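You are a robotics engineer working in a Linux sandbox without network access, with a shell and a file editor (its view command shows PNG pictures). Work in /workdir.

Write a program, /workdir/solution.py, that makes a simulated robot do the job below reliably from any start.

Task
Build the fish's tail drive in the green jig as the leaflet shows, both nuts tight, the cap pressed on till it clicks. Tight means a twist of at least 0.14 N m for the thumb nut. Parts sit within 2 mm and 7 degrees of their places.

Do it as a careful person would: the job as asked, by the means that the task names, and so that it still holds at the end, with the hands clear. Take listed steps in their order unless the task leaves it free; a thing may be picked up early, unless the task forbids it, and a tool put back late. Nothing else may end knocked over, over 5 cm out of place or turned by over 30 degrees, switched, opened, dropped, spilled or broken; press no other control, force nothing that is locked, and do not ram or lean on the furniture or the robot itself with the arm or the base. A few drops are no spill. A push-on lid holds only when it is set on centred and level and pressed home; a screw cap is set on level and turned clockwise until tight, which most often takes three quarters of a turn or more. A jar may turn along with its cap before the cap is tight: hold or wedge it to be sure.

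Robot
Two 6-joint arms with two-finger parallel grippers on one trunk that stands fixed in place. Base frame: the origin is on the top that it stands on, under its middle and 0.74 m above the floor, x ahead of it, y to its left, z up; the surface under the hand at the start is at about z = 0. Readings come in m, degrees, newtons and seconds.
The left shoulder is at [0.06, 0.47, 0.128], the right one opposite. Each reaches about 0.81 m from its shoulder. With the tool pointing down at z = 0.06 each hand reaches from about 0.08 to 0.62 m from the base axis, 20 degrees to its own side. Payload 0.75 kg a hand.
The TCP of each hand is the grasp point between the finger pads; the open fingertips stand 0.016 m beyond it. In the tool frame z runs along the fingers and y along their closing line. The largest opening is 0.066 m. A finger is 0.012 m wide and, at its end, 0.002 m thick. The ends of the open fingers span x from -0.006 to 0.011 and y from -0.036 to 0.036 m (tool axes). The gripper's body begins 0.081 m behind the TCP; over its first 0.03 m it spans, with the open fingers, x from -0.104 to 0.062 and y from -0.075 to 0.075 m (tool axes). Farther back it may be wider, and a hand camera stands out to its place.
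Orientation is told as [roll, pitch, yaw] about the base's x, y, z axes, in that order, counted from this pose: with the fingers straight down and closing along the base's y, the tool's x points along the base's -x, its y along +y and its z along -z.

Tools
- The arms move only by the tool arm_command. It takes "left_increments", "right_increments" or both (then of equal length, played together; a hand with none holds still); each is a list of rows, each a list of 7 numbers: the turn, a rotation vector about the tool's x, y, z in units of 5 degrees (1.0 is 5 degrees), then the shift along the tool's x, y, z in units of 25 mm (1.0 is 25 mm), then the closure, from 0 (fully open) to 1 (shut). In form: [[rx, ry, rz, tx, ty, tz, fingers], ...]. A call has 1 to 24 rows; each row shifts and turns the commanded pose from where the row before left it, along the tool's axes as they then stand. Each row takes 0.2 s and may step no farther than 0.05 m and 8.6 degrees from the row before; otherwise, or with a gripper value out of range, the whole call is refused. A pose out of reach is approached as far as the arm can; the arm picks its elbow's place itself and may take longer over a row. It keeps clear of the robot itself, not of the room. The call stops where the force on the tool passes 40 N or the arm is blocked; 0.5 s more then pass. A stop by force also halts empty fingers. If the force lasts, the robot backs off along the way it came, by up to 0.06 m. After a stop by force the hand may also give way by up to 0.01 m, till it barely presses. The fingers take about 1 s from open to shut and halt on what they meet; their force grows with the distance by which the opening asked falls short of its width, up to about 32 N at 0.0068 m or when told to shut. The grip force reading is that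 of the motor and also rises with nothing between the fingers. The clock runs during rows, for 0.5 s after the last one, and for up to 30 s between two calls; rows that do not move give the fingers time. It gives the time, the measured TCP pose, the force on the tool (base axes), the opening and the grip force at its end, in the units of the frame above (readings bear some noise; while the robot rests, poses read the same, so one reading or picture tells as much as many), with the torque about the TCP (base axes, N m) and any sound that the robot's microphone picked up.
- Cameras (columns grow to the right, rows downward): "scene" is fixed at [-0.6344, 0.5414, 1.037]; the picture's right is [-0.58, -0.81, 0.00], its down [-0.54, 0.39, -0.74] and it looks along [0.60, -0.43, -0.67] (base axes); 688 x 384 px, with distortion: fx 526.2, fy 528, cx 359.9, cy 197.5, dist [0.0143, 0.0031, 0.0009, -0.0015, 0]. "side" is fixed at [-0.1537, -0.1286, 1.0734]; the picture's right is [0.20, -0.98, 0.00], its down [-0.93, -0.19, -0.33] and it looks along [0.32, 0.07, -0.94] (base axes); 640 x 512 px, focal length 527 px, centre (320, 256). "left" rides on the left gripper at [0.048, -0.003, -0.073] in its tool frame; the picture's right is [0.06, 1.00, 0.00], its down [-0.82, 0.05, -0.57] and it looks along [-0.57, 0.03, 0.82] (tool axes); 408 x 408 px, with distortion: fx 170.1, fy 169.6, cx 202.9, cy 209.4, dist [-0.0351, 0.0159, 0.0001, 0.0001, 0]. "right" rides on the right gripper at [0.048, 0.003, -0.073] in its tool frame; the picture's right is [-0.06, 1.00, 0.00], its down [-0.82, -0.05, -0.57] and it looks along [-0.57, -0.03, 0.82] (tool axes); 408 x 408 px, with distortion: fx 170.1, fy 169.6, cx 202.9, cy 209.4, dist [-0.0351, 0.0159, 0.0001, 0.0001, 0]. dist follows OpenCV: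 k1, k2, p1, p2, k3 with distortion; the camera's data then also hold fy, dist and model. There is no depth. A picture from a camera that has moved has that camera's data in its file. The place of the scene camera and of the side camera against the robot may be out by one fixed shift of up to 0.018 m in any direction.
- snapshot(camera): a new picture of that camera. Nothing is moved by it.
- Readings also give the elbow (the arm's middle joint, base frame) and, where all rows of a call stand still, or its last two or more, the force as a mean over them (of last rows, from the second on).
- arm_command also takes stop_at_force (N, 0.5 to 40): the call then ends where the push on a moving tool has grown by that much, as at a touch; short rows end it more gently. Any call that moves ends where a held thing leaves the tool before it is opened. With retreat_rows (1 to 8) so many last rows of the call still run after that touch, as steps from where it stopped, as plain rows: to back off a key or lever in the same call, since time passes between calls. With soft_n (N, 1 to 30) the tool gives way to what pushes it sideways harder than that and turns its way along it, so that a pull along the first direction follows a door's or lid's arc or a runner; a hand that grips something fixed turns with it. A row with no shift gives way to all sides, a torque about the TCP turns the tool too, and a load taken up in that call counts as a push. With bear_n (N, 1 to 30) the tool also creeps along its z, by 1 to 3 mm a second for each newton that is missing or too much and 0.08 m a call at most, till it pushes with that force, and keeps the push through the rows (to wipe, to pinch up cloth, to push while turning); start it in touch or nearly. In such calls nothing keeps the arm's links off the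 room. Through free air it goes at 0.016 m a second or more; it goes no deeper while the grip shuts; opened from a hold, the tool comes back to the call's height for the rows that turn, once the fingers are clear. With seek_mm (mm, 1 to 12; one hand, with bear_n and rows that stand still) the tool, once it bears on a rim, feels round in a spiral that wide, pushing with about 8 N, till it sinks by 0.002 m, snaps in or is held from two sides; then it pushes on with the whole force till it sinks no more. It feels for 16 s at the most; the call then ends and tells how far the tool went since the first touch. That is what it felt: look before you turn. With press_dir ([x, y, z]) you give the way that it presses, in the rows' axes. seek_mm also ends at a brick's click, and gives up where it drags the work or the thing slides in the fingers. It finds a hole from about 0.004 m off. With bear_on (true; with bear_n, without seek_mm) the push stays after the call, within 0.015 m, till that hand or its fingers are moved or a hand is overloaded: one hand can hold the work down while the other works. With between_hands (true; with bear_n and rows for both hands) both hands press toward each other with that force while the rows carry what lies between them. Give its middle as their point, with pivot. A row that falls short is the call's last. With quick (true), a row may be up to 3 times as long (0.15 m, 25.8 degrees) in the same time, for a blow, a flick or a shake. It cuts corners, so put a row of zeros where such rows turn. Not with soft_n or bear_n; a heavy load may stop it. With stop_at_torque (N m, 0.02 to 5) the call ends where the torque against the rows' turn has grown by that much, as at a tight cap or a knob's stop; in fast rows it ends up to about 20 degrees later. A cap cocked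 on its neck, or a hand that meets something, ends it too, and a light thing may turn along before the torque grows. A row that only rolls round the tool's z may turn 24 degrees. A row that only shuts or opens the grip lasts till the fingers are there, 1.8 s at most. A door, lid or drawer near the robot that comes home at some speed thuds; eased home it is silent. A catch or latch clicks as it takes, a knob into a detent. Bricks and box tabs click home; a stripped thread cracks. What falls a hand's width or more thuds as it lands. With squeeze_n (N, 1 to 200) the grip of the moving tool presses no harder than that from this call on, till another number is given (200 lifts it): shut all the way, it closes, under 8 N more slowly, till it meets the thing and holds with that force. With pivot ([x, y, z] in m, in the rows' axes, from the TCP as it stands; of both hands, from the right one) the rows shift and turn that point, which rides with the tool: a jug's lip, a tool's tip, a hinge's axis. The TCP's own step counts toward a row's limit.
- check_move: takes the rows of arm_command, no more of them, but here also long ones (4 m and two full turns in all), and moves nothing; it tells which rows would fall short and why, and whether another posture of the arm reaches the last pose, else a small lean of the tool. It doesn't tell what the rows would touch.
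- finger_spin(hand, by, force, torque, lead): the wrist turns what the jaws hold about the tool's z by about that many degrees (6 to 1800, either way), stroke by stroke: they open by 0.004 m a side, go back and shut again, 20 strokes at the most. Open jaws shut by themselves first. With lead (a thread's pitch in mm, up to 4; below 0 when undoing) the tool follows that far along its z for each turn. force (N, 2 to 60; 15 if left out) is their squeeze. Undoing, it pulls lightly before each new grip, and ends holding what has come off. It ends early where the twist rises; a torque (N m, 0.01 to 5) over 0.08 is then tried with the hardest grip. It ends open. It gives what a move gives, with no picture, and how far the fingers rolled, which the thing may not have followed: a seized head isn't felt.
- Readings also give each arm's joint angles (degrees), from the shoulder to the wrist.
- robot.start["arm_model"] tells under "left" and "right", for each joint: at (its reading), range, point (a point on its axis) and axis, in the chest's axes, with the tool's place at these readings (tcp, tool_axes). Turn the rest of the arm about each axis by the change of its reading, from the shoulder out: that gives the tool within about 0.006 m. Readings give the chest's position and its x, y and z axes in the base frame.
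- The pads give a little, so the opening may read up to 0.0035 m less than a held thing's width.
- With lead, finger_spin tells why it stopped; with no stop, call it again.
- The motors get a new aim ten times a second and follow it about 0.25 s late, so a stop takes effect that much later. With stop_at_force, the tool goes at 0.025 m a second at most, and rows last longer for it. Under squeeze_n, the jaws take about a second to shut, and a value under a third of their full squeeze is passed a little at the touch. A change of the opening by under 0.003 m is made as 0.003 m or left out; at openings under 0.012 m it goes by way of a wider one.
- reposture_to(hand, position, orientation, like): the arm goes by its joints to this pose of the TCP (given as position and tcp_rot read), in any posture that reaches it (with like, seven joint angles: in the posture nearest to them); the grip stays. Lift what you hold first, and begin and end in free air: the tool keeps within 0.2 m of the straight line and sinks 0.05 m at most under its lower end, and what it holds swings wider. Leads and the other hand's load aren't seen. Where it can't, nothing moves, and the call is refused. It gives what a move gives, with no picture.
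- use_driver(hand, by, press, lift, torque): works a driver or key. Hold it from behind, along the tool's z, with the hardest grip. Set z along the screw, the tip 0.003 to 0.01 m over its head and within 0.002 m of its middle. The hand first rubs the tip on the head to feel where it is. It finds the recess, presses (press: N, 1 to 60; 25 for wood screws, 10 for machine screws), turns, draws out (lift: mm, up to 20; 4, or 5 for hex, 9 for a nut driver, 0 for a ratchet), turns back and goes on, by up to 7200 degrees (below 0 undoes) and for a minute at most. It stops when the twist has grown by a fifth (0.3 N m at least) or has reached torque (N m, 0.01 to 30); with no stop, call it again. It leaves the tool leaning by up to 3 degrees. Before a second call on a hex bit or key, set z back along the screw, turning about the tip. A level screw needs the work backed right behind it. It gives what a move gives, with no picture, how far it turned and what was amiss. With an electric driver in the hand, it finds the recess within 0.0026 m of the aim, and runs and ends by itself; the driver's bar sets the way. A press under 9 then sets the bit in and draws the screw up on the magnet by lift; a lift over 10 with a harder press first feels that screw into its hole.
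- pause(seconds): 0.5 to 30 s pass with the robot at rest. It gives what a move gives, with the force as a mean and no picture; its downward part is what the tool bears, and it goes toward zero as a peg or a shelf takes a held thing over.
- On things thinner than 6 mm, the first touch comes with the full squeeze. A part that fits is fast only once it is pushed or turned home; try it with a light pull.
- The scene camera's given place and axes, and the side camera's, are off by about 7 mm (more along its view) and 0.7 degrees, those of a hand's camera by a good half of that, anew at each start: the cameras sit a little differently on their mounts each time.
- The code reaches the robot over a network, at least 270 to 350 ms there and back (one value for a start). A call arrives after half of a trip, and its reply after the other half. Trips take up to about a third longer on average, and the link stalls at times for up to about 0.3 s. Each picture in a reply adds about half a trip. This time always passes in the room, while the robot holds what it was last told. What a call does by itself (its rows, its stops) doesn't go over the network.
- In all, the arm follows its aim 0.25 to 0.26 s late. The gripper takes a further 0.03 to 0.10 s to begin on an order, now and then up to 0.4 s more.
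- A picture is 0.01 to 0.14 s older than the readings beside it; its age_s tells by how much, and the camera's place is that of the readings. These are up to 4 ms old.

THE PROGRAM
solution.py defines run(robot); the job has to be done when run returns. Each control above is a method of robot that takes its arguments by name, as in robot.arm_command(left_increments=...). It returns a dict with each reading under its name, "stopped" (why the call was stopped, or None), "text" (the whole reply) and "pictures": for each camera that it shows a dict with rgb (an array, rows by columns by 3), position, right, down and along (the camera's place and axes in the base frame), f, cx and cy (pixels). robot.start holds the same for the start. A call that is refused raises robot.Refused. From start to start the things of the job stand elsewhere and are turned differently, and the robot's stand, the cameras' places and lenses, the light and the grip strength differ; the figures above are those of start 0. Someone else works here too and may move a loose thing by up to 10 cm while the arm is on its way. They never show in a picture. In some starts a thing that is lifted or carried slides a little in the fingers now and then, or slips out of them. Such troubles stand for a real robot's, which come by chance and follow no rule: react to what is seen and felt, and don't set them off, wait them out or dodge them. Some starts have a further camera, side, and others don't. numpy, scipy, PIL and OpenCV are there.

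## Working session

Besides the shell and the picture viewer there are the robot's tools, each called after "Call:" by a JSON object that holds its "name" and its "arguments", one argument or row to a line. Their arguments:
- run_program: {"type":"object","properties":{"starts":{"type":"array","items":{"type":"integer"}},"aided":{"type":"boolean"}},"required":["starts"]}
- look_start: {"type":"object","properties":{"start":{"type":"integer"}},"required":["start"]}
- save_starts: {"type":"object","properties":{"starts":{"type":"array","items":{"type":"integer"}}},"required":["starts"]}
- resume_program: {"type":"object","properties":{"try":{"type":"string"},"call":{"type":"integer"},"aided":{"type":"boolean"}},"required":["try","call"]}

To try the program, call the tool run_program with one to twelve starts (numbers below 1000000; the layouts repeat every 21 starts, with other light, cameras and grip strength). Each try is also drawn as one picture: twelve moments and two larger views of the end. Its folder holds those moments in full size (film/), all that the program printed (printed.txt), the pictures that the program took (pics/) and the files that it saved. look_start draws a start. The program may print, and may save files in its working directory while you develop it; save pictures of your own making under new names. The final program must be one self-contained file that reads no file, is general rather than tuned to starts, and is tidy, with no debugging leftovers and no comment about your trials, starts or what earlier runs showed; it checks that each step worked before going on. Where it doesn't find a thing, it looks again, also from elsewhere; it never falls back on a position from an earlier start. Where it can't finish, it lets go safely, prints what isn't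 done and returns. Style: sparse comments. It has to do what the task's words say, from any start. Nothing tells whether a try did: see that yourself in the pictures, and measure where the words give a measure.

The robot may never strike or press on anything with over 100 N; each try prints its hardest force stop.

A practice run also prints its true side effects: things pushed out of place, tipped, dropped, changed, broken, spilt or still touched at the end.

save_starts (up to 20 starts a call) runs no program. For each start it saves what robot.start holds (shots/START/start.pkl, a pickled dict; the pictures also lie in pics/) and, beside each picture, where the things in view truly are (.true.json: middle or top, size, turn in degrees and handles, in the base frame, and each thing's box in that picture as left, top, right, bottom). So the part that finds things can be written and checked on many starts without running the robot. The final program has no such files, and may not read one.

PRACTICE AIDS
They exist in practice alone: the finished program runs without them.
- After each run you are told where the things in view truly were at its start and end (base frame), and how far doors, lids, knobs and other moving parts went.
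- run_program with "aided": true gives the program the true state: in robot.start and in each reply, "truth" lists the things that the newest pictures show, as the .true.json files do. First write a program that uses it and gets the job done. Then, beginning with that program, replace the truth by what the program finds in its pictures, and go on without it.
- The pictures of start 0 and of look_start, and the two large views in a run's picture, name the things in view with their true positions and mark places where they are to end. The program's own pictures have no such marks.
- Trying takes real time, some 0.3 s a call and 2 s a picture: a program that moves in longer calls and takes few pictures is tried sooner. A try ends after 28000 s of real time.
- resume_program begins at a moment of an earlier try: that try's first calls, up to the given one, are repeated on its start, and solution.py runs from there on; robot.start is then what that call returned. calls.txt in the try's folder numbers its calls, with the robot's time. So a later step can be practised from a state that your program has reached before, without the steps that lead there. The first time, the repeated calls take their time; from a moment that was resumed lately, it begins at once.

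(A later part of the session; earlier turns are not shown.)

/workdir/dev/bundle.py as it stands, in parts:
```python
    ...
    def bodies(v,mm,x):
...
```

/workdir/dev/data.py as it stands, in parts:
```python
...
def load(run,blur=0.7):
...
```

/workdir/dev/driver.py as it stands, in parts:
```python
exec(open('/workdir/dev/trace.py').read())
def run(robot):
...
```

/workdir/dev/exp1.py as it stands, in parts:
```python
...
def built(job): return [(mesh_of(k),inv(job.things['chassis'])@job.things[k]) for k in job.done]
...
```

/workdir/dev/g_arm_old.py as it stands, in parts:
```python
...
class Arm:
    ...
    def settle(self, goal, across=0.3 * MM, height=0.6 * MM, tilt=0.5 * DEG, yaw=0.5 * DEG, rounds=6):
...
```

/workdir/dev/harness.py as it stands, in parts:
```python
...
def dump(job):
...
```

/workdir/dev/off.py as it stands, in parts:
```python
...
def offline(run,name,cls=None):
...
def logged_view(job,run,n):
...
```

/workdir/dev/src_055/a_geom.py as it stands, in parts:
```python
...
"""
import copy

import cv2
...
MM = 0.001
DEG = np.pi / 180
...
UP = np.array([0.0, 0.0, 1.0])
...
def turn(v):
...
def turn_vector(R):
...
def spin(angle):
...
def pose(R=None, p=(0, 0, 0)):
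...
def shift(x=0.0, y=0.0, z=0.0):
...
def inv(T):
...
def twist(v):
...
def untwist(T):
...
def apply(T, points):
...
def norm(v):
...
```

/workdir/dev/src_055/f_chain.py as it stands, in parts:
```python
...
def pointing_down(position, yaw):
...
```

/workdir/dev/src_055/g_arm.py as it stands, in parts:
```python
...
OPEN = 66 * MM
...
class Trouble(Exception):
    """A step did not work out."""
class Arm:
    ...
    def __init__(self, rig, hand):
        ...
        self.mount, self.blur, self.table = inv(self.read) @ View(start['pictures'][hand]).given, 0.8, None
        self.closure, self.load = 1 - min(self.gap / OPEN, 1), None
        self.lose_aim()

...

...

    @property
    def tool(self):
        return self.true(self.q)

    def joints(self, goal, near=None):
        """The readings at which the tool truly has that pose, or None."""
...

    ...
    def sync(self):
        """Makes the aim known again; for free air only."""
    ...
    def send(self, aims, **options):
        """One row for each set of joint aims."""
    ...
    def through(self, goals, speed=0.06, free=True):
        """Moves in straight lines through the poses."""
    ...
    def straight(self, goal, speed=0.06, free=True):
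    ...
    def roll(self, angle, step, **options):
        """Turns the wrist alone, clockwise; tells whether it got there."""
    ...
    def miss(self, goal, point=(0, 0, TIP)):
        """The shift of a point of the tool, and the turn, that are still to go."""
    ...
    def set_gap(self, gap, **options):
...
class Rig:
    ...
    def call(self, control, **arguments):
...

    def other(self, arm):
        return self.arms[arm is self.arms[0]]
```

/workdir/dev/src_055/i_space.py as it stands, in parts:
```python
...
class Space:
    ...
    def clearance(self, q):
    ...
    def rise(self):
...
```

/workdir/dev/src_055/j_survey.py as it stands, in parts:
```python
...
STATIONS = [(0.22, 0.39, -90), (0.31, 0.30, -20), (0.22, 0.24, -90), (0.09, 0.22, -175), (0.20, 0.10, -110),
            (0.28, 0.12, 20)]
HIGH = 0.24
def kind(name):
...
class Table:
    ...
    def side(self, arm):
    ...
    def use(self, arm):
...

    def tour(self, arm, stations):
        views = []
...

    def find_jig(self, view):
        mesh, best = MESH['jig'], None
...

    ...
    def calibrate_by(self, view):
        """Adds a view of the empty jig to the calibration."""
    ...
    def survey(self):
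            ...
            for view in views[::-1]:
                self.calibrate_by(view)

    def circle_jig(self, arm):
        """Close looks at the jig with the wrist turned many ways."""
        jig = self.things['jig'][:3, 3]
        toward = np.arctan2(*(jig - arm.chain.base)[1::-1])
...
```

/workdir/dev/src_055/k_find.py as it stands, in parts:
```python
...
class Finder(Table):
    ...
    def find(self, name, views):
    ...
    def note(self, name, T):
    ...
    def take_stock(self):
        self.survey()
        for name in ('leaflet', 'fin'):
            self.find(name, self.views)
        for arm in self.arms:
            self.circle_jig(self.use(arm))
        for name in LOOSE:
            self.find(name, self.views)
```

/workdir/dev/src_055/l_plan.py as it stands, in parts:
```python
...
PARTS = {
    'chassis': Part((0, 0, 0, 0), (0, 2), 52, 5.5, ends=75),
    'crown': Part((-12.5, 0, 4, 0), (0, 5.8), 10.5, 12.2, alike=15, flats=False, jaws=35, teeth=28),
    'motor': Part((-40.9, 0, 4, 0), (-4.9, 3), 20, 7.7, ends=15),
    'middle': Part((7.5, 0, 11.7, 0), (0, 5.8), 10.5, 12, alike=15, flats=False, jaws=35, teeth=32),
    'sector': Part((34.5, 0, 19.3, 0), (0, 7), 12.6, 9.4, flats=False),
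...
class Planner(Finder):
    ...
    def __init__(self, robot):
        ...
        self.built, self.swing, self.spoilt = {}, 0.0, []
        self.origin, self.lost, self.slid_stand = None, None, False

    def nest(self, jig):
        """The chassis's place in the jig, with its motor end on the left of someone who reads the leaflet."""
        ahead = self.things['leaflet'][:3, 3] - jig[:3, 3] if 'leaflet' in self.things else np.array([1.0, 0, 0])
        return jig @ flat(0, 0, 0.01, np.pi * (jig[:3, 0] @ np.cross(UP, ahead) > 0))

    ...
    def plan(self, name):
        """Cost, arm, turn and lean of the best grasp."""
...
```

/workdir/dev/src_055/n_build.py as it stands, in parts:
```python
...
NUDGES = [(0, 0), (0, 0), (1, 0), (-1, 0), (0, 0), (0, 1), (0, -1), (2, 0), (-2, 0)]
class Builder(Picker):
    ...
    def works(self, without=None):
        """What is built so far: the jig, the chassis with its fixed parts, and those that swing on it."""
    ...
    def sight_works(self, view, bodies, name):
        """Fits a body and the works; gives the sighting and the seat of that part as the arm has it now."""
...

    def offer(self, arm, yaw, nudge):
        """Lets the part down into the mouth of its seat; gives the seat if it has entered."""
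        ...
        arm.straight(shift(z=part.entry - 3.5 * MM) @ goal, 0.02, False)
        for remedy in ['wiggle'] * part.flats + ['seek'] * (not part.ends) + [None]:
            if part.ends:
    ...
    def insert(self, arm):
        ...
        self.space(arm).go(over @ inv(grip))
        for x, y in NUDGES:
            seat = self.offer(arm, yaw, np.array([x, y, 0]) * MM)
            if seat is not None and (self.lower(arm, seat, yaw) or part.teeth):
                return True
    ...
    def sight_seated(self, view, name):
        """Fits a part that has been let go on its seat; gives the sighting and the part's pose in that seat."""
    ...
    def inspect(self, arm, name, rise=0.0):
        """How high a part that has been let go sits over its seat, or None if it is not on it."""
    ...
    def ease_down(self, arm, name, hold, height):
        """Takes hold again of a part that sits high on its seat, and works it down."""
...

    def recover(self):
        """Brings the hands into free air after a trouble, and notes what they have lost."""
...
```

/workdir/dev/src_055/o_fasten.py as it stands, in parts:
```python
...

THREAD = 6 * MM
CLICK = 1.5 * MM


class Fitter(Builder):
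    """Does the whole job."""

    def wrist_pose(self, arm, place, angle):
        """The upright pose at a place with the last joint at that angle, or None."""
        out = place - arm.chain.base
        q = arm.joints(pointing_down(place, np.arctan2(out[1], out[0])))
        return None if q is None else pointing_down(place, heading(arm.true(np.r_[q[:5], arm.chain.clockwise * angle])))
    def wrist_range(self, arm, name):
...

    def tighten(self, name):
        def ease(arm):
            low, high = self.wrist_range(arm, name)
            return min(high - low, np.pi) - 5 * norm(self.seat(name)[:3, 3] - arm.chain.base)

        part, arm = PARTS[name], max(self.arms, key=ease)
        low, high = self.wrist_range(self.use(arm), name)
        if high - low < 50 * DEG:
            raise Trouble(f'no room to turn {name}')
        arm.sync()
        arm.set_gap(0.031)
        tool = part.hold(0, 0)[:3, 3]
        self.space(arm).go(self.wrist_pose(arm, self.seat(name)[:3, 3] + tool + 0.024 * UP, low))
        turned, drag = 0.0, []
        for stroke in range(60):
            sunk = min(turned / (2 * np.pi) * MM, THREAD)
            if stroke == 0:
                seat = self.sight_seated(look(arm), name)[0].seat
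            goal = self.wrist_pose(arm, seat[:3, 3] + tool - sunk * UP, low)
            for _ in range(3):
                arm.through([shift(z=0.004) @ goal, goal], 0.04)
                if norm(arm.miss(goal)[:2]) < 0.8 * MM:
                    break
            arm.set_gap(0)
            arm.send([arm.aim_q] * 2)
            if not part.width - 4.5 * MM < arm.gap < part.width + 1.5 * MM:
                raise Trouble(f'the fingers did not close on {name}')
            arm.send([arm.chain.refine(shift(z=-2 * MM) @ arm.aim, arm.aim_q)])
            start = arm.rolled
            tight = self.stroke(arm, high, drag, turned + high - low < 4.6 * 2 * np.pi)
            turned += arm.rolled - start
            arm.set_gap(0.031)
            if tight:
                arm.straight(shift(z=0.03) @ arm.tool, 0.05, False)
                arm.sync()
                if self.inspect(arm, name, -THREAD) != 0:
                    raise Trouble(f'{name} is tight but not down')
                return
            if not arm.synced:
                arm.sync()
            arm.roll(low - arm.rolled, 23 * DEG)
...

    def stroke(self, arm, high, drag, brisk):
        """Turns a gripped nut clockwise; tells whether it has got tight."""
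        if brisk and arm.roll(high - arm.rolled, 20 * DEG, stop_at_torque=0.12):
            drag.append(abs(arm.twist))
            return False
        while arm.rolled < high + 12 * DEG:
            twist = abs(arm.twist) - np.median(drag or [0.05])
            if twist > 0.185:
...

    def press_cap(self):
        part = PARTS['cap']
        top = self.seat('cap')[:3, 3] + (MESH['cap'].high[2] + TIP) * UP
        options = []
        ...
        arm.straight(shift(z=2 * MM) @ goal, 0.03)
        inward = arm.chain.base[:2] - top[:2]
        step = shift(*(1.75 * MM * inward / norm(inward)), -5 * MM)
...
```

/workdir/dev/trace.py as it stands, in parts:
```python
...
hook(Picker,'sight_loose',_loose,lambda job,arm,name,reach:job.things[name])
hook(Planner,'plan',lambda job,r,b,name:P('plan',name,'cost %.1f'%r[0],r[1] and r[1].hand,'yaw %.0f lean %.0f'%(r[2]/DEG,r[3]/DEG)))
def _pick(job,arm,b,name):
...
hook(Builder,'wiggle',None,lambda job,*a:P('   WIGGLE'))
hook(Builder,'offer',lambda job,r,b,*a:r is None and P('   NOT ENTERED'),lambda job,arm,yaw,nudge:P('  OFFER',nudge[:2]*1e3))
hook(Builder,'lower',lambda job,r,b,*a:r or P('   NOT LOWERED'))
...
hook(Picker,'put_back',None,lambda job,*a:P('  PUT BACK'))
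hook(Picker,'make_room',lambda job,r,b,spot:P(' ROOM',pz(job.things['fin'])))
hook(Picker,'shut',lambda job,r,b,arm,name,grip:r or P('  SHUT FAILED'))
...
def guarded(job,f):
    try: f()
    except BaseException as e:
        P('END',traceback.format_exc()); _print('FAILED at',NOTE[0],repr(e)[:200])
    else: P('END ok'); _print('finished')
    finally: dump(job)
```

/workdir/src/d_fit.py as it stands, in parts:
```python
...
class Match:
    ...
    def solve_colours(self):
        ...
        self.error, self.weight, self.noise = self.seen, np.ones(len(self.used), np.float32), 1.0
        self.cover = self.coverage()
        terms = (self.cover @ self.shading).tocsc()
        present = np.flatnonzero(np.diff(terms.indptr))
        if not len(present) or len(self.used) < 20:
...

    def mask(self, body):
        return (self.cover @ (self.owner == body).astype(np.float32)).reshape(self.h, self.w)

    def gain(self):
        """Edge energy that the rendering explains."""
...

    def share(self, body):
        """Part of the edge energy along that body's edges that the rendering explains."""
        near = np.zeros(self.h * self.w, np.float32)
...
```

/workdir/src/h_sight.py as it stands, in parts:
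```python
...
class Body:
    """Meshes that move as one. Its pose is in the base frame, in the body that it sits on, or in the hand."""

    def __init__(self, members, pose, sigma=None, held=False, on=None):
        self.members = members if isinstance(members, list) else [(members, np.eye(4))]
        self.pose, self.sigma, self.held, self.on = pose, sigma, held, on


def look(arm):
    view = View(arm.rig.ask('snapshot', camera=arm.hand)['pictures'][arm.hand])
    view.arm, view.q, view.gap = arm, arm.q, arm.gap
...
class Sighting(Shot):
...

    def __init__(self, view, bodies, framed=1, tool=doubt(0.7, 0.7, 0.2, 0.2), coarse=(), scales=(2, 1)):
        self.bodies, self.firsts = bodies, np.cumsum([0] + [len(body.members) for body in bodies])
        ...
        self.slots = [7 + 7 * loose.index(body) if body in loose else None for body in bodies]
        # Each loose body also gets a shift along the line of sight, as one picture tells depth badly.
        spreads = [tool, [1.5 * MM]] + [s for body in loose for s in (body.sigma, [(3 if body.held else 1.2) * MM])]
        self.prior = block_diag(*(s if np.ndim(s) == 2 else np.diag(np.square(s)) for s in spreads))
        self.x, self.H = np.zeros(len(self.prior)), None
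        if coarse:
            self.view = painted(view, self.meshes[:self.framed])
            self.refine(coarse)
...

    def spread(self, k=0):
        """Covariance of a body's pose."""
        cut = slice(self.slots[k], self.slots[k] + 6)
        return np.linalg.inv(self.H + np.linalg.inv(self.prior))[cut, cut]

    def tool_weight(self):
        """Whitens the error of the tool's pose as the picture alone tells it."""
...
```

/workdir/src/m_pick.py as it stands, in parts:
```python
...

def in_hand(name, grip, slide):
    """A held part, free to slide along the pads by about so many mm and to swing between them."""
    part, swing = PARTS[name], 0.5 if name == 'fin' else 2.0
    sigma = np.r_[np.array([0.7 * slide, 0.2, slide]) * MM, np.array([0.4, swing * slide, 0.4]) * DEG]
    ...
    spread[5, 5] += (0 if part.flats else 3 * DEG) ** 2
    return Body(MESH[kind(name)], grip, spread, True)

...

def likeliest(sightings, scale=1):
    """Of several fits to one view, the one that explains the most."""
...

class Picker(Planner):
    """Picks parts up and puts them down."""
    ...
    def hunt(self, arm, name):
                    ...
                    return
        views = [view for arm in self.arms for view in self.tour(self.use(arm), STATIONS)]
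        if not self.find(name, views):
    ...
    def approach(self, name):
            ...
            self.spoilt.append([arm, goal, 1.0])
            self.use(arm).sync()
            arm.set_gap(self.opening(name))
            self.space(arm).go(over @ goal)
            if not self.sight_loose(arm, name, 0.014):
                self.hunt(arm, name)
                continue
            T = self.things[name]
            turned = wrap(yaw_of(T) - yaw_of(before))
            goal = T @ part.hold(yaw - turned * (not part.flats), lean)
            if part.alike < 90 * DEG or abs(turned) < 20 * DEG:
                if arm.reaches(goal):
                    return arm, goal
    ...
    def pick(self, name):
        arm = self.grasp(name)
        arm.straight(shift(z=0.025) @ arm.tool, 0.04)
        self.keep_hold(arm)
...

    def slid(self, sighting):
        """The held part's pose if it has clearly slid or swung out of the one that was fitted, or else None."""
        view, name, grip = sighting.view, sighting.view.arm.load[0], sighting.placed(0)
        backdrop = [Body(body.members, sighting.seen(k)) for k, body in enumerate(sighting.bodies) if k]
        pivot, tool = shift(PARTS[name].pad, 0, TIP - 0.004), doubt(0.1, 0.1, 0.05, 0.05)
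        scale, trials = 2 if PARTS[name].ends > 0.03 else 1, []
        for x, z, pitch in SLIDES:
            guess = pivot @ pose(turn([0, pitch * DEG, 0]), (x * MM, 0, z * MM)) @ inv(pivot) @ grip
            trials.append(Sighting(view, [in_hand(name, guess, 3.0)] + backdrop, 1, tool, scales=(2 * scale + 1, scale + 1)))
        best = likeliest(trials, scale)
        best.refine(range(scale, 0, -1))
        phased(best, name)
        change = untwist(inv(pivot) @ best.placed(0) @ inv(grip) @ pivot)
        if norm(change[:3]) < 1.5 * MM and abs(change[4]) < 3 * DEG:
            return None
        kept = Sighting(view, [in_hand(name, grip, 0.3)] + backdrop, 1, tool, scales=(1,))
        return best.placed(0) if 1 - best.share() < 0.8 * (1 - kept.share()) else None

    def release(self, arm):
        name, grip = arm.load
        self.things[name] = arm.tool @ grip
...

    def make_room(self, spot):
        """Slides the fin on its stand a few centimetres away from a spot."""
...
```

```bash
cd /workdir; python - <<'E'
import re
def sub(f,a,b,n=1):
    s=open('src/'+f).read(); assert s.count(a)==n,(f,a,s.count(a)); open('src/'+f,'w').write(s.replace(a,b))
sub('d_fit.py','''    def share(self, body):
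        """Part of the edge''','''    def lead(self, other):
        """From 1, if the picture sides with this rendering wherever the two differ, down to -1."""
        difference = np.zeros((self.h * self.w, 3), np.float32)
        difference[self.used] += self.seen - self.error
        difference[other.used] -= other.seen - other.error
        return (self.gain() - other.gain()) / float((difference ** 2).sum() + 1)

    def share(self, body):
        """Part of the edge''')
sub('d_fit.py','''    def mask(self, body):
        return (self.cover @ (self.owner == body).astype(np.float32)).reshape(self.h, self.w)

''','')
sub('d_fit.py','''        self.cover = self.coverage()
        terms = (self.cover @ self.shading).tocsc()
''','''        terms = (self.coverage() @ self.shading).tocsc()
''')
sub('h_sight.py','''    """Meshes that move as one. Its pose is in the base frame, in the body that it sits on, or in the hand."""

    def __init__(self, members, pose, sigma=None, held=False, on=None):
        self.members = members if isinstance(members, list) else [(members, np.eye(4))]
        self.pose, self.sigma, self.held, self.on = pose, sigma, held, on
''','''    """Meshes that move as one. Its pose is in the base frame, in the body that it sits on, or in the hand.

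    One picture tells depth badly, so a fit may also take it for nearer or farther than it is, by about `depth`.
    """

    def __init__(self, members, pose, sigma=None, held=False, on=None, depth=1.2 * MM):
        self.members = members if isinstance(members, list) else [(members, np.eye(4))]
        self.pose, self.sigma, self.held, self.on, self.depth = pose, sigma, held, on, depth
''')
sub('h_sight.py','''        # Each loose body also gets a shift along the line of sight, as one picture tells depth badly.
        spreads = [tool, [1.5 * MM]] + [s for body in loose for s in (body.sigma, [(3 if body.held else 1.2) * MM])]
''','''        spreads = [tool, [1.5 * MM]] + [s for body in loose for s in (body.sigma, [body.depth])]
''')
sub('h_sight.py','coarse=(), scales=(2, 1)):','coarse=(), scales=(2, 1), start=None):')
sub('h_sight.py','''        if coarse:
''','''        if start is not None:
            self.x[7:13] = untwist(inv(bodies[0].pose) @ start)
        if coarse:
''')
sub('h_sight.py','''    def spread(self, k=0):
        """Covariance of a body's pose."""
        cut = slice(self.slots[k], self.slots[k] + 6)
        return np.linalg.inv(self.H + np.linalg.inv(self.prior))[cut, cut]

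''','')
sub('m_pick.py','def in_hand(name, grip, slide):','def in_hand(name, grip, slide, depth=3 * MM):')
sub('m_pick.py','return Body(MESH[kind(name)], grip, spread, True)','return Body(MESH[kind(name)], grip, spread, True, depth=depth)')
s=open('src/m_pick.py').read()
a=s.index('def likeliest'); b=s.index('class Picker')
s=s[:a]+'''def matches(sightings, scale=1):
    """Renders several fits to one view in the same window."""
    windows = np.array([sighting.frame(sighting.x) or (0, 0, 8, 8) for sighting in sightings])
    low, high = windows[:, :2].min(0), (windows[:, :2] + windows[:, 2:]).max(0)
    return (sighting.match(sighting.x, scale, (*low, *(high - low))) for sighting in sightings)


def likeliest(sightings, scale=1):
    return sightings[np.argmax([match.gain() for match in matches(sightings, scale)])]


'''+s[b:]
a=s.index('    def slid('); b=s.index('    def release')
s=s[:a]+'''    def slid(self, sighting):
        """The held part's pose if it has clearly slid or swung out of the one that was fitted, or else None."""
        view, name, grip = sighting.view, sighting.view.arm.load[0], sighting.placed(0)
        backdrop = [Body(body.members, sighting.seen(k)) for k, body in enumerate(sighting.bodies) if k]
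        pivot, tool = shift(PARTS[name].pad, 0, TIP - 0.004), doubt(0.1, 0.1, 0.05, 0.05)
        scale = 2 if PARTS[name].ends > 0.03 else 1
        loose = in_hand(name, grip, 5.0, (6 if name == 'fin' else 2.5 / scale) * MM)
        guesses = [pivot @ pose(turn([0, pitch * DEG, 0]), (x * MM, 0, z * MM)) @ inv(pivot) @ grip for x, z, pitch in SLIDES]
        best = likeliest([Sighting(view, [loose] + backdrop, 1, tool, (), (2 * scale + 1, scale + 1), guess)
                          for guess in guesses], scale)
        best.refine(range(scale, 0, -1))
        phased(best, name)
        before, after = (apply(inv(view.arm.mount), T[:3, 3]) for T in (grip, best.placed(0)))
        swing = turn_vector(best.placed(0)[:3, :3] @ grip[:3, :3].T)[1]
        if norm(np.cross(before, after)) < MM * norm(before) and abs(swing) < 3 * DEG:
            return best.placed(0) if norm(after - before) > 2.6 * MM else None
        kept = Sighting(view, [in_hand(name, grip, 0.3)] + backdrop, 1, tool, scales=(1,))
        return best.placed(0) if Match.lead(*matches([best, kept])) > 0.3 else None

'''+s[b:]
open('src/m_pick.py','w').write(s)
E
cat > dev/u2.py <<'E'
exec(open('/workdir/dev/off.py').read())
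import re
PREV=dict(chassis='stock',crown='chassis',motor='crown',middle='motor',sector='middle',bridge='sector',arm='tight2',cap='arm',fin='pressed'); PREV['nut 1']='bridge'; PREV['nut 2']='tight1'
_l=Match.lead
def lead(a,b):
    r=_l(a,b); LEAD[0]='%.2f'%r; return r
Match.lead=lead; LEAD=['']
rnd=np.random.default_rng(int(sys.argv[1])); inject=int(sys.argv[1])>0
for run in sys.argv[2:]:
    d=glob.glob('/workdir/runs/%s*'%run)[0]; seen=set()
    for name,n in re.findall(r'works (\w+(?: \d)?) pic (\d+)',open(d+'/trace.txt').read()):
        if (name in seen and inject) or (name,n) in seen: continue
        seen|={name,(name,n)}; n=int(n)
        job=offline(run,PREV[name]); v=logged_view(job,run,n); arm=v.arm; arm.load=v.log['load']; arm.q=v.q; arm.gap=v.gap
        dd=np.array([rnd.uniform(-7,7),0,rnd.uniform(-6,2),0,rnd.choice([0,1])*rnd.uniform(-12,12),0])*inject
        pv=shift(PARTS[name].pad,0,TIP-.004); g=pv@twist(dd/U)@inv(pv)@v.log['load'][1]; LEAD[0]=''
        s,seat=job.sight_works(v,[in_hand(name,g,.6)]+job.works(),name)
        r=job.slid(s)
        if r is not None: s,seat=job.sight_works(v,[in_hand(name,r,.6)]+job.works(),name)
        e=untwist(inv(pv)@s.placed(0)@inv(v.log['load'][1])@pv)*U
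        if inject or r is not None or LEAD[0]: print(run[-3:],n,name.ljust(8),dd[[0,2,4]].round(1),'slid' if r is not None else '    ',e[[0,2,4]].round(1),LEAD[0],'%.2f'%s.share(),flush=True)
E
export OMP_NUM_THREADS=1 OPENBLAS_NUM_THREADS=1; (python dev/u2.py 0 055_start168 055_start170 055_start173 055_start177 055_start180 > v/o1.txt 2>&1 &  python dev/u2.py 1 055_start170 055_start173 055_start168 > v/o2.txt 2>&1; wait); cat v/o1.txt; echo; cat v/o2.txt
```

```text
168 26 chassis  [ 0. -0. -0.] slid [ 0.   5.9 -0. ]  0.48
168 27 chassis  [0. 0. 0.] slid [-1.1  3.9 -1.7]  0.61
168 76 bridge   [ 0. -0.  0.]      [ 0.6  0.6 -1.4] -0.02 0.71
170 61 bridge   [ 0.  0. -0.] slid [-0.3  3.2 -1.3]  0.68
170 62 bridge   [-0. -0. -0.] slid [-0.6  3.6 -1.2]  0.70
170 100 cap      [-0.  0.  0.]      [-0.1 -0.2 -0.2] 0.16 -0.12
173 61 bridge   [ 0. -0. -0.]      [0.2 0.2 3. ] 0.06 0.59
173 62 bridge   [ 0. -0. -0.]      [0.4 0.5 0.6] -0.23 0.69
173 92 cap      [ 0. -0.  0.]      [-0.1 -0.1  0.2] 0.29 0.64
173 93 cap      [-0. -0. -0.] slid [-0.6 -0.2  6.4] 2.17 0.47
173 102 fin      [-0. -0. -0.] slid [ 4.6  0.7 -3.2] 0.43 0.58
177 64 nut 1    [ 0.  0. -0.] slid [ 0.5 -3.4  9.1] 0.40 0.47
177 88 cap      [ 0. -0.  0.] slid [-2.8  4.7  6.4] 0.98 0.59
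177 97 fin      [ 0. -0. -0.] slid [-2.9  2.2  3.3] 0.53 0.63
177 98 fin      [ 0. -0. -0.] slid [-1.1  3.2  0.8] 0.46 0.67
177 100 fin      [ 0. -0. -0.] slid [ 0.7  3.1 -0.7]  0.66
180 60 bridge   [-0. -0.  0.]      [ 0.7  0.7 -1.2] -0.11 0.78
180 77 nut 2    [ 0. -0. -0.] slid [1.  7.7 1.8] 0.98 0.82
180 92 cap      [ 0. -0.  0.] slid [-1.2  2.3  3.2] 0.83 0.76
180 93 cap      [ 0. -0.  0.]      [-0.   0.1 -0.3] 0.24 0.34
180 102 fin      [-0. -0. -0.]      [0.1 0.1 0.1] 0.24 0.52
180 104 fin      [-0.  0.  0.]      [ 0.1  0.2 -0.1] 0.23 0.59
180 105 fin      [ 0. -0. -0.]      [ 0.1  0.2 -0.1] 0.27 0.58

170 26 chassis  [0.2 1.6 0. ]      [-0.4  0.9  0. ]  0.35
170 34 crown    [-2.6 -2.6  0. ] slid [ 0.2 -0.1 -1.5] 1.24 0.63
170 40 motor    [-1.3 -1.6  0. ]      [-0.  -0.2  0.4]  0.60
170 48 middle   [ 0.5 -3.4  0. ]      [ 1.2 -2.5 -1. ]  -0.17
170 54 sector   [-2.8 -2.4 -2.3] slid [ 0.3 -0.5 -0.2] 0.83 0.74
170 60 bridge   [-4.2 -3.9  0. ] slid [-0.8  1.6  0. ] 0.32 0.66
170 69 nut 1    [-3.1 -2.1  0. ] slid [-0.3  0.6  0.1] 1.04 0.64
170 81 nut 2    [ 3.1 -1.7 -5.4] slid [ 0.5 -1.3  0.2] 0.79 0.50
170 90 arm      [-4.8  1.8 -0. ] slid [ 0.   0.2 -0.1] 1.03 0.67
170 99 cap      [1.7 0.2 2.7] slid [-0.   0.2  8.1] 2.69 0.86
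170 107 fin      [ 5.8 -5.7 -1. ] slid [ 3.1 -3.5 -2.1] 0.73 0.50
173 26 chassis  [-6.1 -0.9  8.5] slid [-0.2  0.6 -0.1] 1.07 0.50
173 33 crown    [ 1.3 -3.9  0. ]      [ 1.7 -3.4  0. ]  0.65
173 40 motor    [ 0.2  0.  -8.4]      [-0.  -0.1 -1.8]  0.58
173 47 middle   [ 4.5 -0.5 -7.4] slid [ 0.2 -0.3 -2. ] 0.73 0.38
173 53 sector   [  4.2  -4.5 -10. ] slid [ 1.  -2.4 -1.8]  0.74
173 59 bridge   [ 5.   0.9 -0.7] slid [ 0.2 -0.2  0.2] 0.70 0.70
173 69 nut 1    [-3.2 -5.9  3.5] slid [ 0.6 -1.1  0.1] 0.86 0.34
173 77 nut 2    [ 3.1  0.7 -6.8] slid [ 0.7 -1.2 -0.1] 0.93 0.60
173 86 arm      [2.  0.4 0. ]      [ 0.5 -1.   0.3]  0.77
173 92 cap      [-4.9 -2.1 -0. ] slid [  0.6   5.5 -22.4] 1.08 0.82
173 100 fin      [ 1.3 -5.8  4.2] slid [ 3.6 -5.1 -1.9] 0.68 0.59
168 26 chassis  [5.9 0.6 0. ] slid [-0.1  6.3 -0. ] 0.61 0.48
168 38 crown    [-3.6  0.1 -6.9] slid [-0.6  0.8 -1.1] 1.09 0.63
168 45 motor    [ 4.6 -5.5 -8.1] slid [ 1.4 -2.4 -0.5] 0.64 0.59
168 61 middle   [-1.7 -3.5  4.6] slid [-0.4  0.8 -0.9] 0.70 0.12
168 68 sector   [-4.5 -2.8 -5.7] slid [ 0.4 -0.9  0.4] 0.82 0.56
168 74 bridge   [-1.1 -5.2  0. ] slid [-0.6 -0.  -0.1]  0.70
168 82 nut 1    [-1.7 -0.2 -1.7]      [-0.6  0.8 -0.9]  0.71
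168 90 nut 2    [ 5.1 -0.9  7.4] slid [ 0.8 -1.5  0.8] 0.98 0.61
168 99 arm      [-2.2 -1.7 11.9] slid [ 0.6 -0.2 -0.7] 0.80 0.72
168 106 cap      [-3.6 -3.9 -0. ] slid [ 0.2 -0.8 -0.2] 0.97 0.67
168 115 fin      [-3.4  0.1 -0. ] slid [ 2.5  2.1 -2.2] 0.45 0.65
```

```bash
cd /workdir; python - <<'E'
import re
def sub(f,a,b,n=1):
    s=open('src/'+f).read(); assert s.count(a)==n,(f,a,s.count(a)); open('src/'+f,'w').write(s.replace(a,b))
sub('m_pick.py',"0.5 if name == 'fin' else 2.0","0.5 if name in ('cap', 'fin') else 2.0")
sub('m_pick.py','''norm(after - before) > 2.6 * MM else None''','''norm(after - before) > 4 * MM else None''')
sub('m_pick.py','''        return best.placed(0) if Match.lead(*matches([best, kept])) > 0.3 else None
''','''        lead = Match.lead(*matches([best, kept]))
        better = 1 - best.share() < 0.8 * (1 - kept.share()) or scale > 1 and lead > 0.58
        return best.placed(0) if better and lead > 0.3 else None
''')
E
export OMP_NUM_THREADS=1 OPENBLAS_NUM_THREADS=1; (python dev/u2.py 0 055_start168 055_start170 055_start173 055_start177 055_start180 > v/o1.txt 2>&1 &  python dev/u2.py 2 055_start177 055_start173 055_start180 > v/o2.txt 2>&1; wait); grep slid v/o1.txt; echo; cat v/o2.txt
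```

```text
168 26 chassis  [ 0. -0. -0.] slid [ 0.   5.9 -0. ]  0.48
180 77 nut 2    [ 0. -0. -0.] slid [1.  7.7 1.8] 0.98 0.82

177 21 chassis  [-3.3 -3.6 -0. ]      [-1.  -0.9  0.5] -0.39 0.32
177 29 crown    [ 1.4 -0.2 -7.5]      [ 0.6 -1.  -3.9] 0.92 0.59
177 37 motor    [-6.2 -3.8  0. ] slid [ 0.1  0.2 -0.3] 0.84 0.53
177 44 middle   [-4.9 -2.5  4.1]      [-4.8 -2.3  4.6] 0.83 0.13
177 50 sector   [-1.1 -0.9  4.4]      [-0.   0.1  1.3]  0.57
177 56 bridge   [-1.5 -4.5 -3.7]      [ 0.4 -2.3 -1.2]  0.19
177 63 nut 1    [ 0.2  1.1 -4.4]      [-0.5  0.6 -0.9]  0.69
177 74 nut 2    [ 5.9 -2.2  4.7] slid [ 0.5 -0.7  0.3] 1.05 0.75
177 82 arm      [-5.5 -5.2  9.2] slid [ 0.9 -1.  -0.6] 0.98 0.75
177 88 cap      [2.5 0.8 0. ]      [ 0.9 -0.5 -0.1]  0.04
177 97 fin      [-1.3 -1.9  8.7] slid [-8.  -3.3  8. ] 0.78 0.62
173 26 chassis  [-0.9  1.1  2.7]      [-0.8  1.2  0. ]  0.50
173 33 crown    [ 4.6 -2.  -0. ] slid [ 0.9 -1.8  0.1] 0.92 0.65
173 40 motor    [ 0.3 -4.3 -9.6] slid [ 0.2 -0.4  0.3] 0.83 0.58
173 47 middle   [-6.5 -0.4  9.5] slid [-0.8  1.4 -0.4] 0.80 0.38
173 53 sector   [ 4.7 -2.9  0. ]      [ 2.5 -4.8 -0.4]  0.70
173 59 bridge   [ 1.3  0.1 -7.3]      [ 0.8 -0.4 -0.8]  0.67
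173 69 nut 1    [-4.6 -4.6  0. ]      [-4.7 -4.5  0.9] 0.89 0.07
173 77 nut 2    [-5.4 -5.8 -9.6] slid [ 0.  -0.1 -0.1] 0.76 0.61
173 86 arm      [-0.7 -2.1  2.9]      [ 0.5 -0.9  0.2]  0.77
173 92 cap      [0.1 1.5 1.8]      [-0.5  1.   1.8]  0.66
173 100 fin      [ 1.6 -1.9 11.2] slid [ 2.  -0.5  0. ] 0.73 0.61
180 22 chassis  [ -3.8  -0.5 -11. ] slid [-0.   0.2  0. ] 1.02 0.46
180 29 crown    [-2.9  1.4  6.8] slid [-0.4  1.  -0.2] 0.66 0.37
180 35 motor    [-6.8 -3.6  0. ] slid [ 0.1  0.1 -0.8] 0.81 0.63
180 44 middle   [-5.5 -5.5  0. ]      [-5.1 -4.3  2.1] 0.11 0.57
180 51 sector   [-0.8 -3.5 -0. ]      [ 0.7 -2.1 -1.2]  0.31
180 59 bridge   [-1.9 -1.8 -0. ]      [-1.  -0.9  0.7] 0.28 0.71
180 69 nut 1    [-4.9 -4.3 -4.7] slid [ 0.3 -0.5  0.5] 0.92 0.62
180 77 nut 2    [ 1.6 -3.7  0. ] slid [1.3 7.  1.9] 0.98 0.82
180 86 arm      [ 6.5 -5.5  1.5] slid [ 0.1 -1.7  3.1] 0.67 0.33
180 92 cap      [ 3.8 -5.5 -0. ] slid [ 0.2 -0.2 -0.4]  0.75
180 102 fin      [-0.6 -0.7  8.8]      [-0.8 -0.7  8.5] 0.27 0.49
```

```bash
cd /workdir; python - <<'E'
import re
def sub(f,a,b,n=1):
    s=open('src/'+f).read(); assert s.count(a)==n,(f,a,s.count(a)); open('src/'+f,'w').write(s.replace(a,b))
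sub('m_pick.py','''        lead = Match.lead(*matches([best, kept]))
        better = 1 - best.share() < 0.8 * (1 - kept.share()) or scale > 1 and lead > 0.58
        return best.placed(0) if better and lead > 0.3 else None
''','''        needed = 0.3 if 1 - best.share() < 0.8 * (1 - kept.share()) else 0.6
        return best.placed(0) if Match.lead(*matches([best, kept])) > needed else None
''')
E
export OMP_NUM_THREADS=1 OPENBLAS_NUM_THREADS=1; (python dev/u2.py 0 055_start168 055_start170 055_start173  > v/o1.txt 2>&1 &  python dev/u2.py 0 055_start177 055_start180 055_start184 055_start185 > v/o2.txt 2>&1; wait); cat v/o1.txt v/o2.txt
```

```text
168 26 chassis  [ 0. -0. -0.] slid [ 0.   5.9 -0. ]  0.48
168 76 bridge   [ 0. -0.  0.]      [ 0.6  0.6 -1.4] -0.02 0.71
170 100 cap      [-0.  0.  0.]      [-0.1 -0.2 -0. ] 0.08 -0.09
173 61 bridge   [ 0. -0. -0.]      [0.2 0.2 3. ] 0.06 0.59
173 62 bridge   [ 0. -0. -0.]      [0.4 0.5 0.6] -0.23 0.69
173 102 fin      [-0. -0. -0.]      [-0.1 -0.1  0.1] 0.43 0.59
177 64 nut 1    [ 0. -0. -0.]      [-1.2 -1.1  5.7] 0.40 0.48
177 97 fin      [-0. -0.  0.]      [-0.3 -0.   0.1] 0.53 0.58
177 98 fin      [ 0. -0.  0.]      [-0.1  0.1  0.2] 0.46 0.66
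180 60 bridge   [-0. -0. -0.]      [ 0.7  0.7 -1.2] -0.11 0.78
180 77 nut 2    [ 0. -0.  0.] slid [1.  7.7 1.8] 0.98 0.82
180 102 fin      [-0.  0.  0.]      [0.1 0.1 0.1] 0.24 0.52
180 104 fin      [-0. -0.  0.]      [ 0.1  0.2 -0.1] 0.23 0.59
180 105 fin      [-0. -0.  0.]      [ 0.1  0.2 -0.1] 0.27 0.58
```

```bash
cd /workdir; python - <<'E'
import re
def sub(f,a,b,n=1):
    s=open('src/'+f).read(); assert s.count(a)==n,(f,a,s.count(a)); open('src/'+f,'w').write(s.replace(a,b))
def between(f,a,b,new):
    s=open('src/'+f).read(); i=s.index(a); j=s.index(b,i) if b else len(s); open('src/'+f,'w').write(s[:i]+new+s[j:])
# survey
sub('g_arm.py',"self.closure, self.load = 1 - min(self.gap / OPEN, 1), None","self.closure, self.load, self.tours = 1 - min(self.gap / OPEN, 1), None, 0")
between('j_survey.py','    def tour(','    def find_jig','''    def tour(self, arm):
        """Looks over the arm's half of the table, each time from other places."""
        stations, views = np.array(STATIONS), []
        for x, y, yaw in stations + (np.roll(stations, -1, 0) - stations) * (0.4 * arm.tours % 1):
            goal = pointing_down((x, self.side(arm) * y, HIGH), self.side(arm) * yaw * DEG)
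            q, space = arm.joints(goal), self.space(arm)
            if q is not None and space.clearance(q) > 0.015:
                space.go(goal, 0.2)
                views.append(look(arm))
        arm.tours += 1
        self.views += views
        return views

''')
sub('j_survey.py','self.tour(self.use(arm), STATIONS)','self.tour(self.use(arm))')
sub('j_survey.py','''                self.calibrate_by(view)

    def circle''','''                self.calibrate_by(view)
        if not self.calibration:
            raise Trouble('the jig is nowhere to be seen')

    def circle''')
sub('m_pick.py','self.tour(self.use(arm), STATIONS)','self.tour(self.use(arm))')
sub('k_find.py','''        for name in ('leaflet', 'fin'):
            self.find(name, self.views)
''','''        for name in ('leaflet', 'fin'):
            self.find(name, self.views)
        if 'leaflet' not in self.things:
            raise Trouble('the leaflet is nowhere to be seen')
''')
sub('l_plan.py','''jig[:3, 3] if 'leaflet' in self.things else np.array([1.0, 0, 0])''','jig[:3, 3]')
sub('l_plan.py','self.origin, self.lost, self.slid_stand = None, None, False','self.origin, self.loosed, self.fin_home = None, None, None')
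between('m_pick.py','    def make_room(',None,'''    def make_room(self, spot, cost):
        """Slides the fin on its stand, staying near its place, if that lowers the cost of some work at a spot."""
        def cost_after(step):
            self.note('fin', shift(*step) @ here)
            after = cost()
            self.note('fin', here)
            return after

        if 'stand' not in self.things or (now := cost()) < 3:
            return
        here = self.things['fin']
        home = here if self.fin_home is None else self.fin_home
        own, others = (np.concatenate([apply(T, MESH[kind(name)].cloud) for name, T in self.things.items()
                                       if (name in ('fin', 'stand')) == wanted]) for wanted in (True, False))
        tree, sail = KDTree(others), own[own[:, 2] > 0.13, :2]
        least = min(tree.query(own)[0].min(), 0.009) - MM
        steps = [(home - here)[:3, 3] + spin(angle) @ [length, 0, 0]
                 for angle in np.arange(0, 360, 15) * DEG for length in (0.022, 0.032, 0.04)]
        steps = [step for step in steps if all(tree.query(own + step * k / 6)[0].min() > least for k in range(1, 7))]
        steps.sort(key=lambda step: -np.linalg.norm(sail + step[:2] - spot[:2], axis=1).min())
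        step = min(steps[:12] + [np.zeros(3)], key=cost_after)
        if cost_after(step) < now - 1.2:
            arm = self.grasp('fin')
            self.fin_home = home
            try:
                arm.straight(shift(*step) @ arm.tool, 0.03, False)
            finally:
                self.release(arm)
                self.note('fin', level(shift(z=0.012 - self.things['fin'][2, 3]) @ self.things['fin']))
            self.sight_loose(arm, 'fin', 0.014)
''')
sub('m_pick.py','''        arm = self.grasp(name)
        arm.straight(shift(z=0.025)''','''        if name != 'fin' and name in self.things:
            self.make_room(self.things[name][:3, 3], lambda: self.plan(name)[0])
        arm = self.grasp(name)
        arm.straight(shift(z=0.025)''')
# build
sub('n_build.py','def offer(self, arm, yaw, nudge):','def offer(self, arm, yaw, nudge, seek):')
sub('n_build.py',"['seek'] * (not part.ends)","['seek'] * seek")
sub('n_build.py','''        for x, y in NUDGES:
            seat = self.offer(arm, yaw, np.array([x, y, 0]) * MM)
''','''        for attempt, (x, y) in enumerate(NUDGES):
            # Feeling round on top of a tall pin can tip the chassis, so there it comes last.
            seek = not part.ends and (part.seat[2, 3] < 0.03 or attempt > 3)
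            seat = self.offer(arm, yaw, np.array([x, y, 0]) * MM, seek)
''')
between('n_build.py','    def recover(',None,'''    def settle(self, arm, name, hold):
        """Sees to it that a part that was let go over its seat is right down."""
        for _ in range(3):
            height = self.inspect(arm, name)
            if not height:
                return
            self.ease_down(arm, name, hold, height)

    def install(self, name):
        if not self.loosed:
            arm = next((arm for arm in self.arms if arm.load), None) or self.pick(name)
            if not self.insert(arm):
                self.put_back(arm)
                raise Trouble(f'the {name} does not go into its seat')
            self.loosed = arm, inv(arm.load[1])
            self.release(arm)
        arm, hold = self.loosed
        if name in self.things and norm((self.things[name] - self.seat(name))[:2, 3]) < 0.01:
            self.settle(arm, name, hold)
        if name not in self.built:
            self.hunt(arm, name)
        self.loosed = None
        if name not in self.built:
            raise Trouble(f'the {name} fell beside its seat')
        self.spoilt = []

    def recover(self):
        """Brings the hands into free air after a trouble, and notes what they have lost."""
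        for arm in self.arms:
            if arm.load:
                self.rig.call('pause', seconds=1.0)
            if arm.load and not self.holds(arm):
                name, grip = arm.load
                arm.load, self.things[name], self.loosed = None, level(arm.tool @ grip), (arm, inv(grip))
                self.things[name][2, 3] = min(self.things[name][2, 3], self.seat(name)[2, 3])
            if not arm.load and arm.closure == 1:
                arm.set_gap(min(max(arm.gap + 0.012, 0.026), OPEN))
            self.space(arm).rise()

    def persist(self, step, *arguments):
        for _ in range(6):
            try:
                self.recover()
                return step(*arguments)
            except Trouble as trouble:
                print(f'{trouble}; trying again')
        raise Trouble('it did not work out in six tries')
''')
sub('o_fasten.py','''    """Does the whole job."""
''','''    """Does the whole job."""

    def __init__(self, robot):
        super().__init__(robot)
        self.turned, self.drag, self.fast, self.done = {'nut 1': 0.0, 'nut 2': 0.0}, [], set(), []
''')
between('o_fasten.py','    def tighten(','    def stroke(','''    def tighten(self, name):
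        def ease(arm):
            return min(np.ptp(self.wrist_range(arm, name)), np.pi) - 5 * norm(self.seat(name)[:3, 3] - arm.chain.base)

        arm = self.use(max(self.arms, key=ease))
        if name not in self.fast:
            self.screw(arm, name)
        if self.inspect(arm, name, -THREAD) != 0:
            raise Trouble(f'{name} is tight but does not look down')

    def screw(self, arm, name):
        """Turns a nut, stroke by stroke, till it is tight."""
        part, (low, high) = PARTS[name], self.wrist_range(arm, name)
        if high - low < 50 * DEG:
            raise Trouble(f'no room to turn {name}')
        arm.sync()
        arm.set_gap(0.031)
        tool = part.hold(0, 0)[:3, 3]
        self.space(arm).go(self.wrist_pose(arm, self.seat(name)[:3, 3] + tool + 0.024 * UP, low))
        seat = self.sight_seated(look(arm), name)[0].seat
        while self.turned[name] < 12 * 2 * np.pi:
            turns = self.turned[name] / (2 * np.pi)
            goal = self.wrist_pose(arm, seat[:3, 3] + tool - min(turns * PITCH, THREAD) * UP, low)
            for _ in range(3):
                arm.through([shift(z=0.004) @ goal, goal], 0.04)
                if norm(arm.miss(goal)[:2]) < 0.8 * MM:
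                    break
            arm.set_gap(0)
            arm.send([arm.aim_q] * 2)
            if not part.width - 4.5 * MM < arm.gap < part.width + 1.5 * MM:
                raise Trouble(f'the fingers did not close on {name}')
            arm.send([arm.chain.refine(shift(z=-2 * MM) @ arm.aim, arm.aim_q)])
            start = arm.rolled
            if self.stroke(arm, high, turns + (high - low) / (2 * np.pi) < 4.6):
                self.fast.add(name)
            self.turned[name] += arm.rolled - start
            arm.set_gap(0.031)
            if name in self.fast:
                arm.straight(shift(z=0.03) @ arm.tool, 0.05, False)
                arm.sync()
                return
            arm.sync()
            arm.roll(low - arm.rolled, 23 * DEG)
        raise Trouble(f'{name} does not get tight')

''')
sub('o_fasten.py','THREAD = 6 * MM\n','THREAD = 6 * MM\nPITCH = 1 * MM\n')
sub('o_fasten.py','def stroke(self, arm, high, drag, brisk):','def stroke(self, arm, high, brisk):')
sub('o_fasten.py','            drag.append(','            self.drag.append(')
sub('o_fasten.py','np.median(drag or [0.05])','np.median(self.drag or [0.05])')
sub('o_fasten.py','''    def press_cap(self):
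        part = PARTS['cap']
''','''    def press_cap(self):
''')
sub('o_fasten.py','''        self.use(arm).sync()
        arm.set_gap(0.03)
        self.space(arm).go(shift(z=0.012) @ goal)
''','''        self.use(arm).sync()
        if 'cap' not in self.fast:
            self.press(arm, goal)
        if self.inspect(arm, 'cap', -CLICK) != 0:
            raise Trouble('the cap does not look down')

    def press(self, arm, goal):
        """Bears down on the cap with shut fingers till it clicks."""
        arm.set_gap(0.03)
        self.space(arm).go(shift(z=0.012) @ goal)
''')
between('o_fasten.py','        inward = arm.chain.base[:2] - top[:2]',None,'''        # Under load the soft arm gives way outward, which the aim makes up for.
        inward = arm.chain.base[:2] - goal[:2, 3]
        step = shift(*(1.75 * MM * inward / norm(inward)), -5 * MM)
        self.rig.heard, aims = '', [arm.aim_q]
        try:
            while not self.rig.clicked and len(aims) < 14:
                aims.append(arm.chain.refine(step @ arm.aim, arm.aim_q))
                arm.send(aims[-1:])
            arm.send(aims[-2::-1])
        finally:
            if self.rig.clicked:
                self.fast.add('cap')
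            arm.straight(shift(z=0.02) @ arm.tool, 0.05, False)
            arm.sync()
        arm.set_gap(0.03)
        if 'cap' not in self.fast:
            raise Trouble('the cap did not click')

    def sort_nuts(self):
        """Gives each stud the nut that is easier to bring, once the fin is out of the way."""
        things = self.things
        if 'nut 1' in things and 'nut 2' in things:
            options = [things, {**things, 'nut 1': things['nut 2'], 'nut 2': things['nut 1']}]
            costs = []
            for option in options:
                self.things = {name: T for name, T in option.items() if name != 'fin'}
                costs.append(min(self.plan('nut 1')[0], 20) + min(self.plan('nut 2')[0], 20))
            self.things = options[np.argmin(costs)]

    def room_to_turn(self, name):
        self.make_room(self.seat(name)[:3, 3],
                       lambda: 420 * DEG / (DEG + max(np.ptp(self.wrist_range(arm, name)) for arm in self.arms)))

    def build(self):
        self.persist(self.take_stock)
        for name in PARTS:
            if name == 'nut 1':
                self.sort_nuts()
            if kind(name) == 'nut':
                self.persist(self.room_to_turn, name)
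            self.persist(self.install, name)
            if kind(name) == 'nut':
                self.drag = []
                self.persist(self.tighten, name)
            if name == 'cap':
                self.persist(self.press_cap)
            self.done.append(name)

    def leave(self):
        """Puts down what is still held and takes the hands clear."""
        def unload(arm):
            if arm.load:
                self.put_back(arm)

        for step in (unload, self.park):
            for arm in self.arms:
                with contextlib.suppress(Trouble):
                    self.persist(step, arm)


def run(robot):
    job = Fitter(robot)
    try:
        job.build()
        print('The tail drive is built.')
    except Exception as error:
        print(f'Stopped: {error!r}. Not done: {", ".join(name for name in PARTS if name not in job.done)}.')
    job.leave()
''')
sub('g_arm.py','''    def other(self, arm):''','''    @property
    def clicked(self):
        return 'snap' in self.heard or 'click' in self.heard

    def other(self, arm):''')
sub('a_geom.py','import copy\n','import contextlib\nimport copy\n')
s=open('dev/trace.py').read()
s=s.replace("lambda job,arm,yaw,nudge:P(","lambda job,arm,yaw,nudge,seek:P(").replace("hook(Picker,'make_room',lambda job,r,b,spot:P(' ROOM',pz(job.things['fin'])))","hook(Picker,'make_room',lambda job,r,b,spot,cost:b is not None and norm(b-job.things['fin'])>1e-4 and P(' ROOM',pz(b),'->',pz(job.things['fin'])),lambda job,spot,cost:job.things.get('fin'))")
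s=s.replace("hook(Planner,'plan',lambda job,r,b,name:P(","hook(Planner,'plan',lambda job,r,b,name:sys._getframe(2).f_code.co_name=='approach' and P(")
s=s.replace("    try: f()\n","    try: f()\n").replace("    finally: dump(job)","    finally: dump(job)\n    job.leave()")
open('dev/trace.py','w').write(s)
E
cat > dev/mk.py <<'E'
import glob
open('/workdir/dev/final.py','w').write(''.join(open(f).read() for f in sorted(glob.glob('/workdir/src/*.py'))))
E
python dev/mk.py; python -m pyflakes dev/final.py 2>&1 | head; cat dev/driver.py; cat > dev/u1.py <<'E'
exec(open('/workdir/dev/off.py').read())
class Stop(Exception): pass
for run,st,names in (('055_start184','bridge',['nut 1']),('055_start185','tight2',['arm'])):
    job=offline(run,st); job.fin_home=None
    if 'nut 1' in names: job.sort_nuts()
    def grasp(n): f=sys._getframe(1).f_locals; print('  slide',f['step']*1e3,f['now'],f['cost_after'](f['step']),job.plan('fin')[0]); raise Stop
    job.grasp=grasp
    for n in ['nut 1','nut 2'] if 'nut 1' in names else names:
        t=time.time(); print(n,job.things[n][:2,3],job.plan(n)[0])
        try: job.make_room(job.things[n][:3,3],lambda:job.plan(n)[0])
        except Stop: pass
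        print('%.1fs'%(time.time()-t))
E
export OMP_NUM_THREADS=1 OPENBLAS_NUM_THREADS=1; python dev/u1.py
```

```text
python3.13: No module named pyflakes
exec(open('/workdir/dev/trace.py').read())
def run(robot):
    job=Fitter(Spy(robot))
    guarded(job,job.build)
nut 1 [ 0.36 -0.17] 0.542819086598359
0.3s
nut 2 [ 0.12 -0.36] inf
  slide [40.  0.  0.] inf 2.633518815794444 0.4188700315563969
6.7s
arm [ 0.19 -0.34] inf
  slide [38.64 10.35  0.  ] inf 0.6482865738376982 0.5016132067022072
1.3s
```

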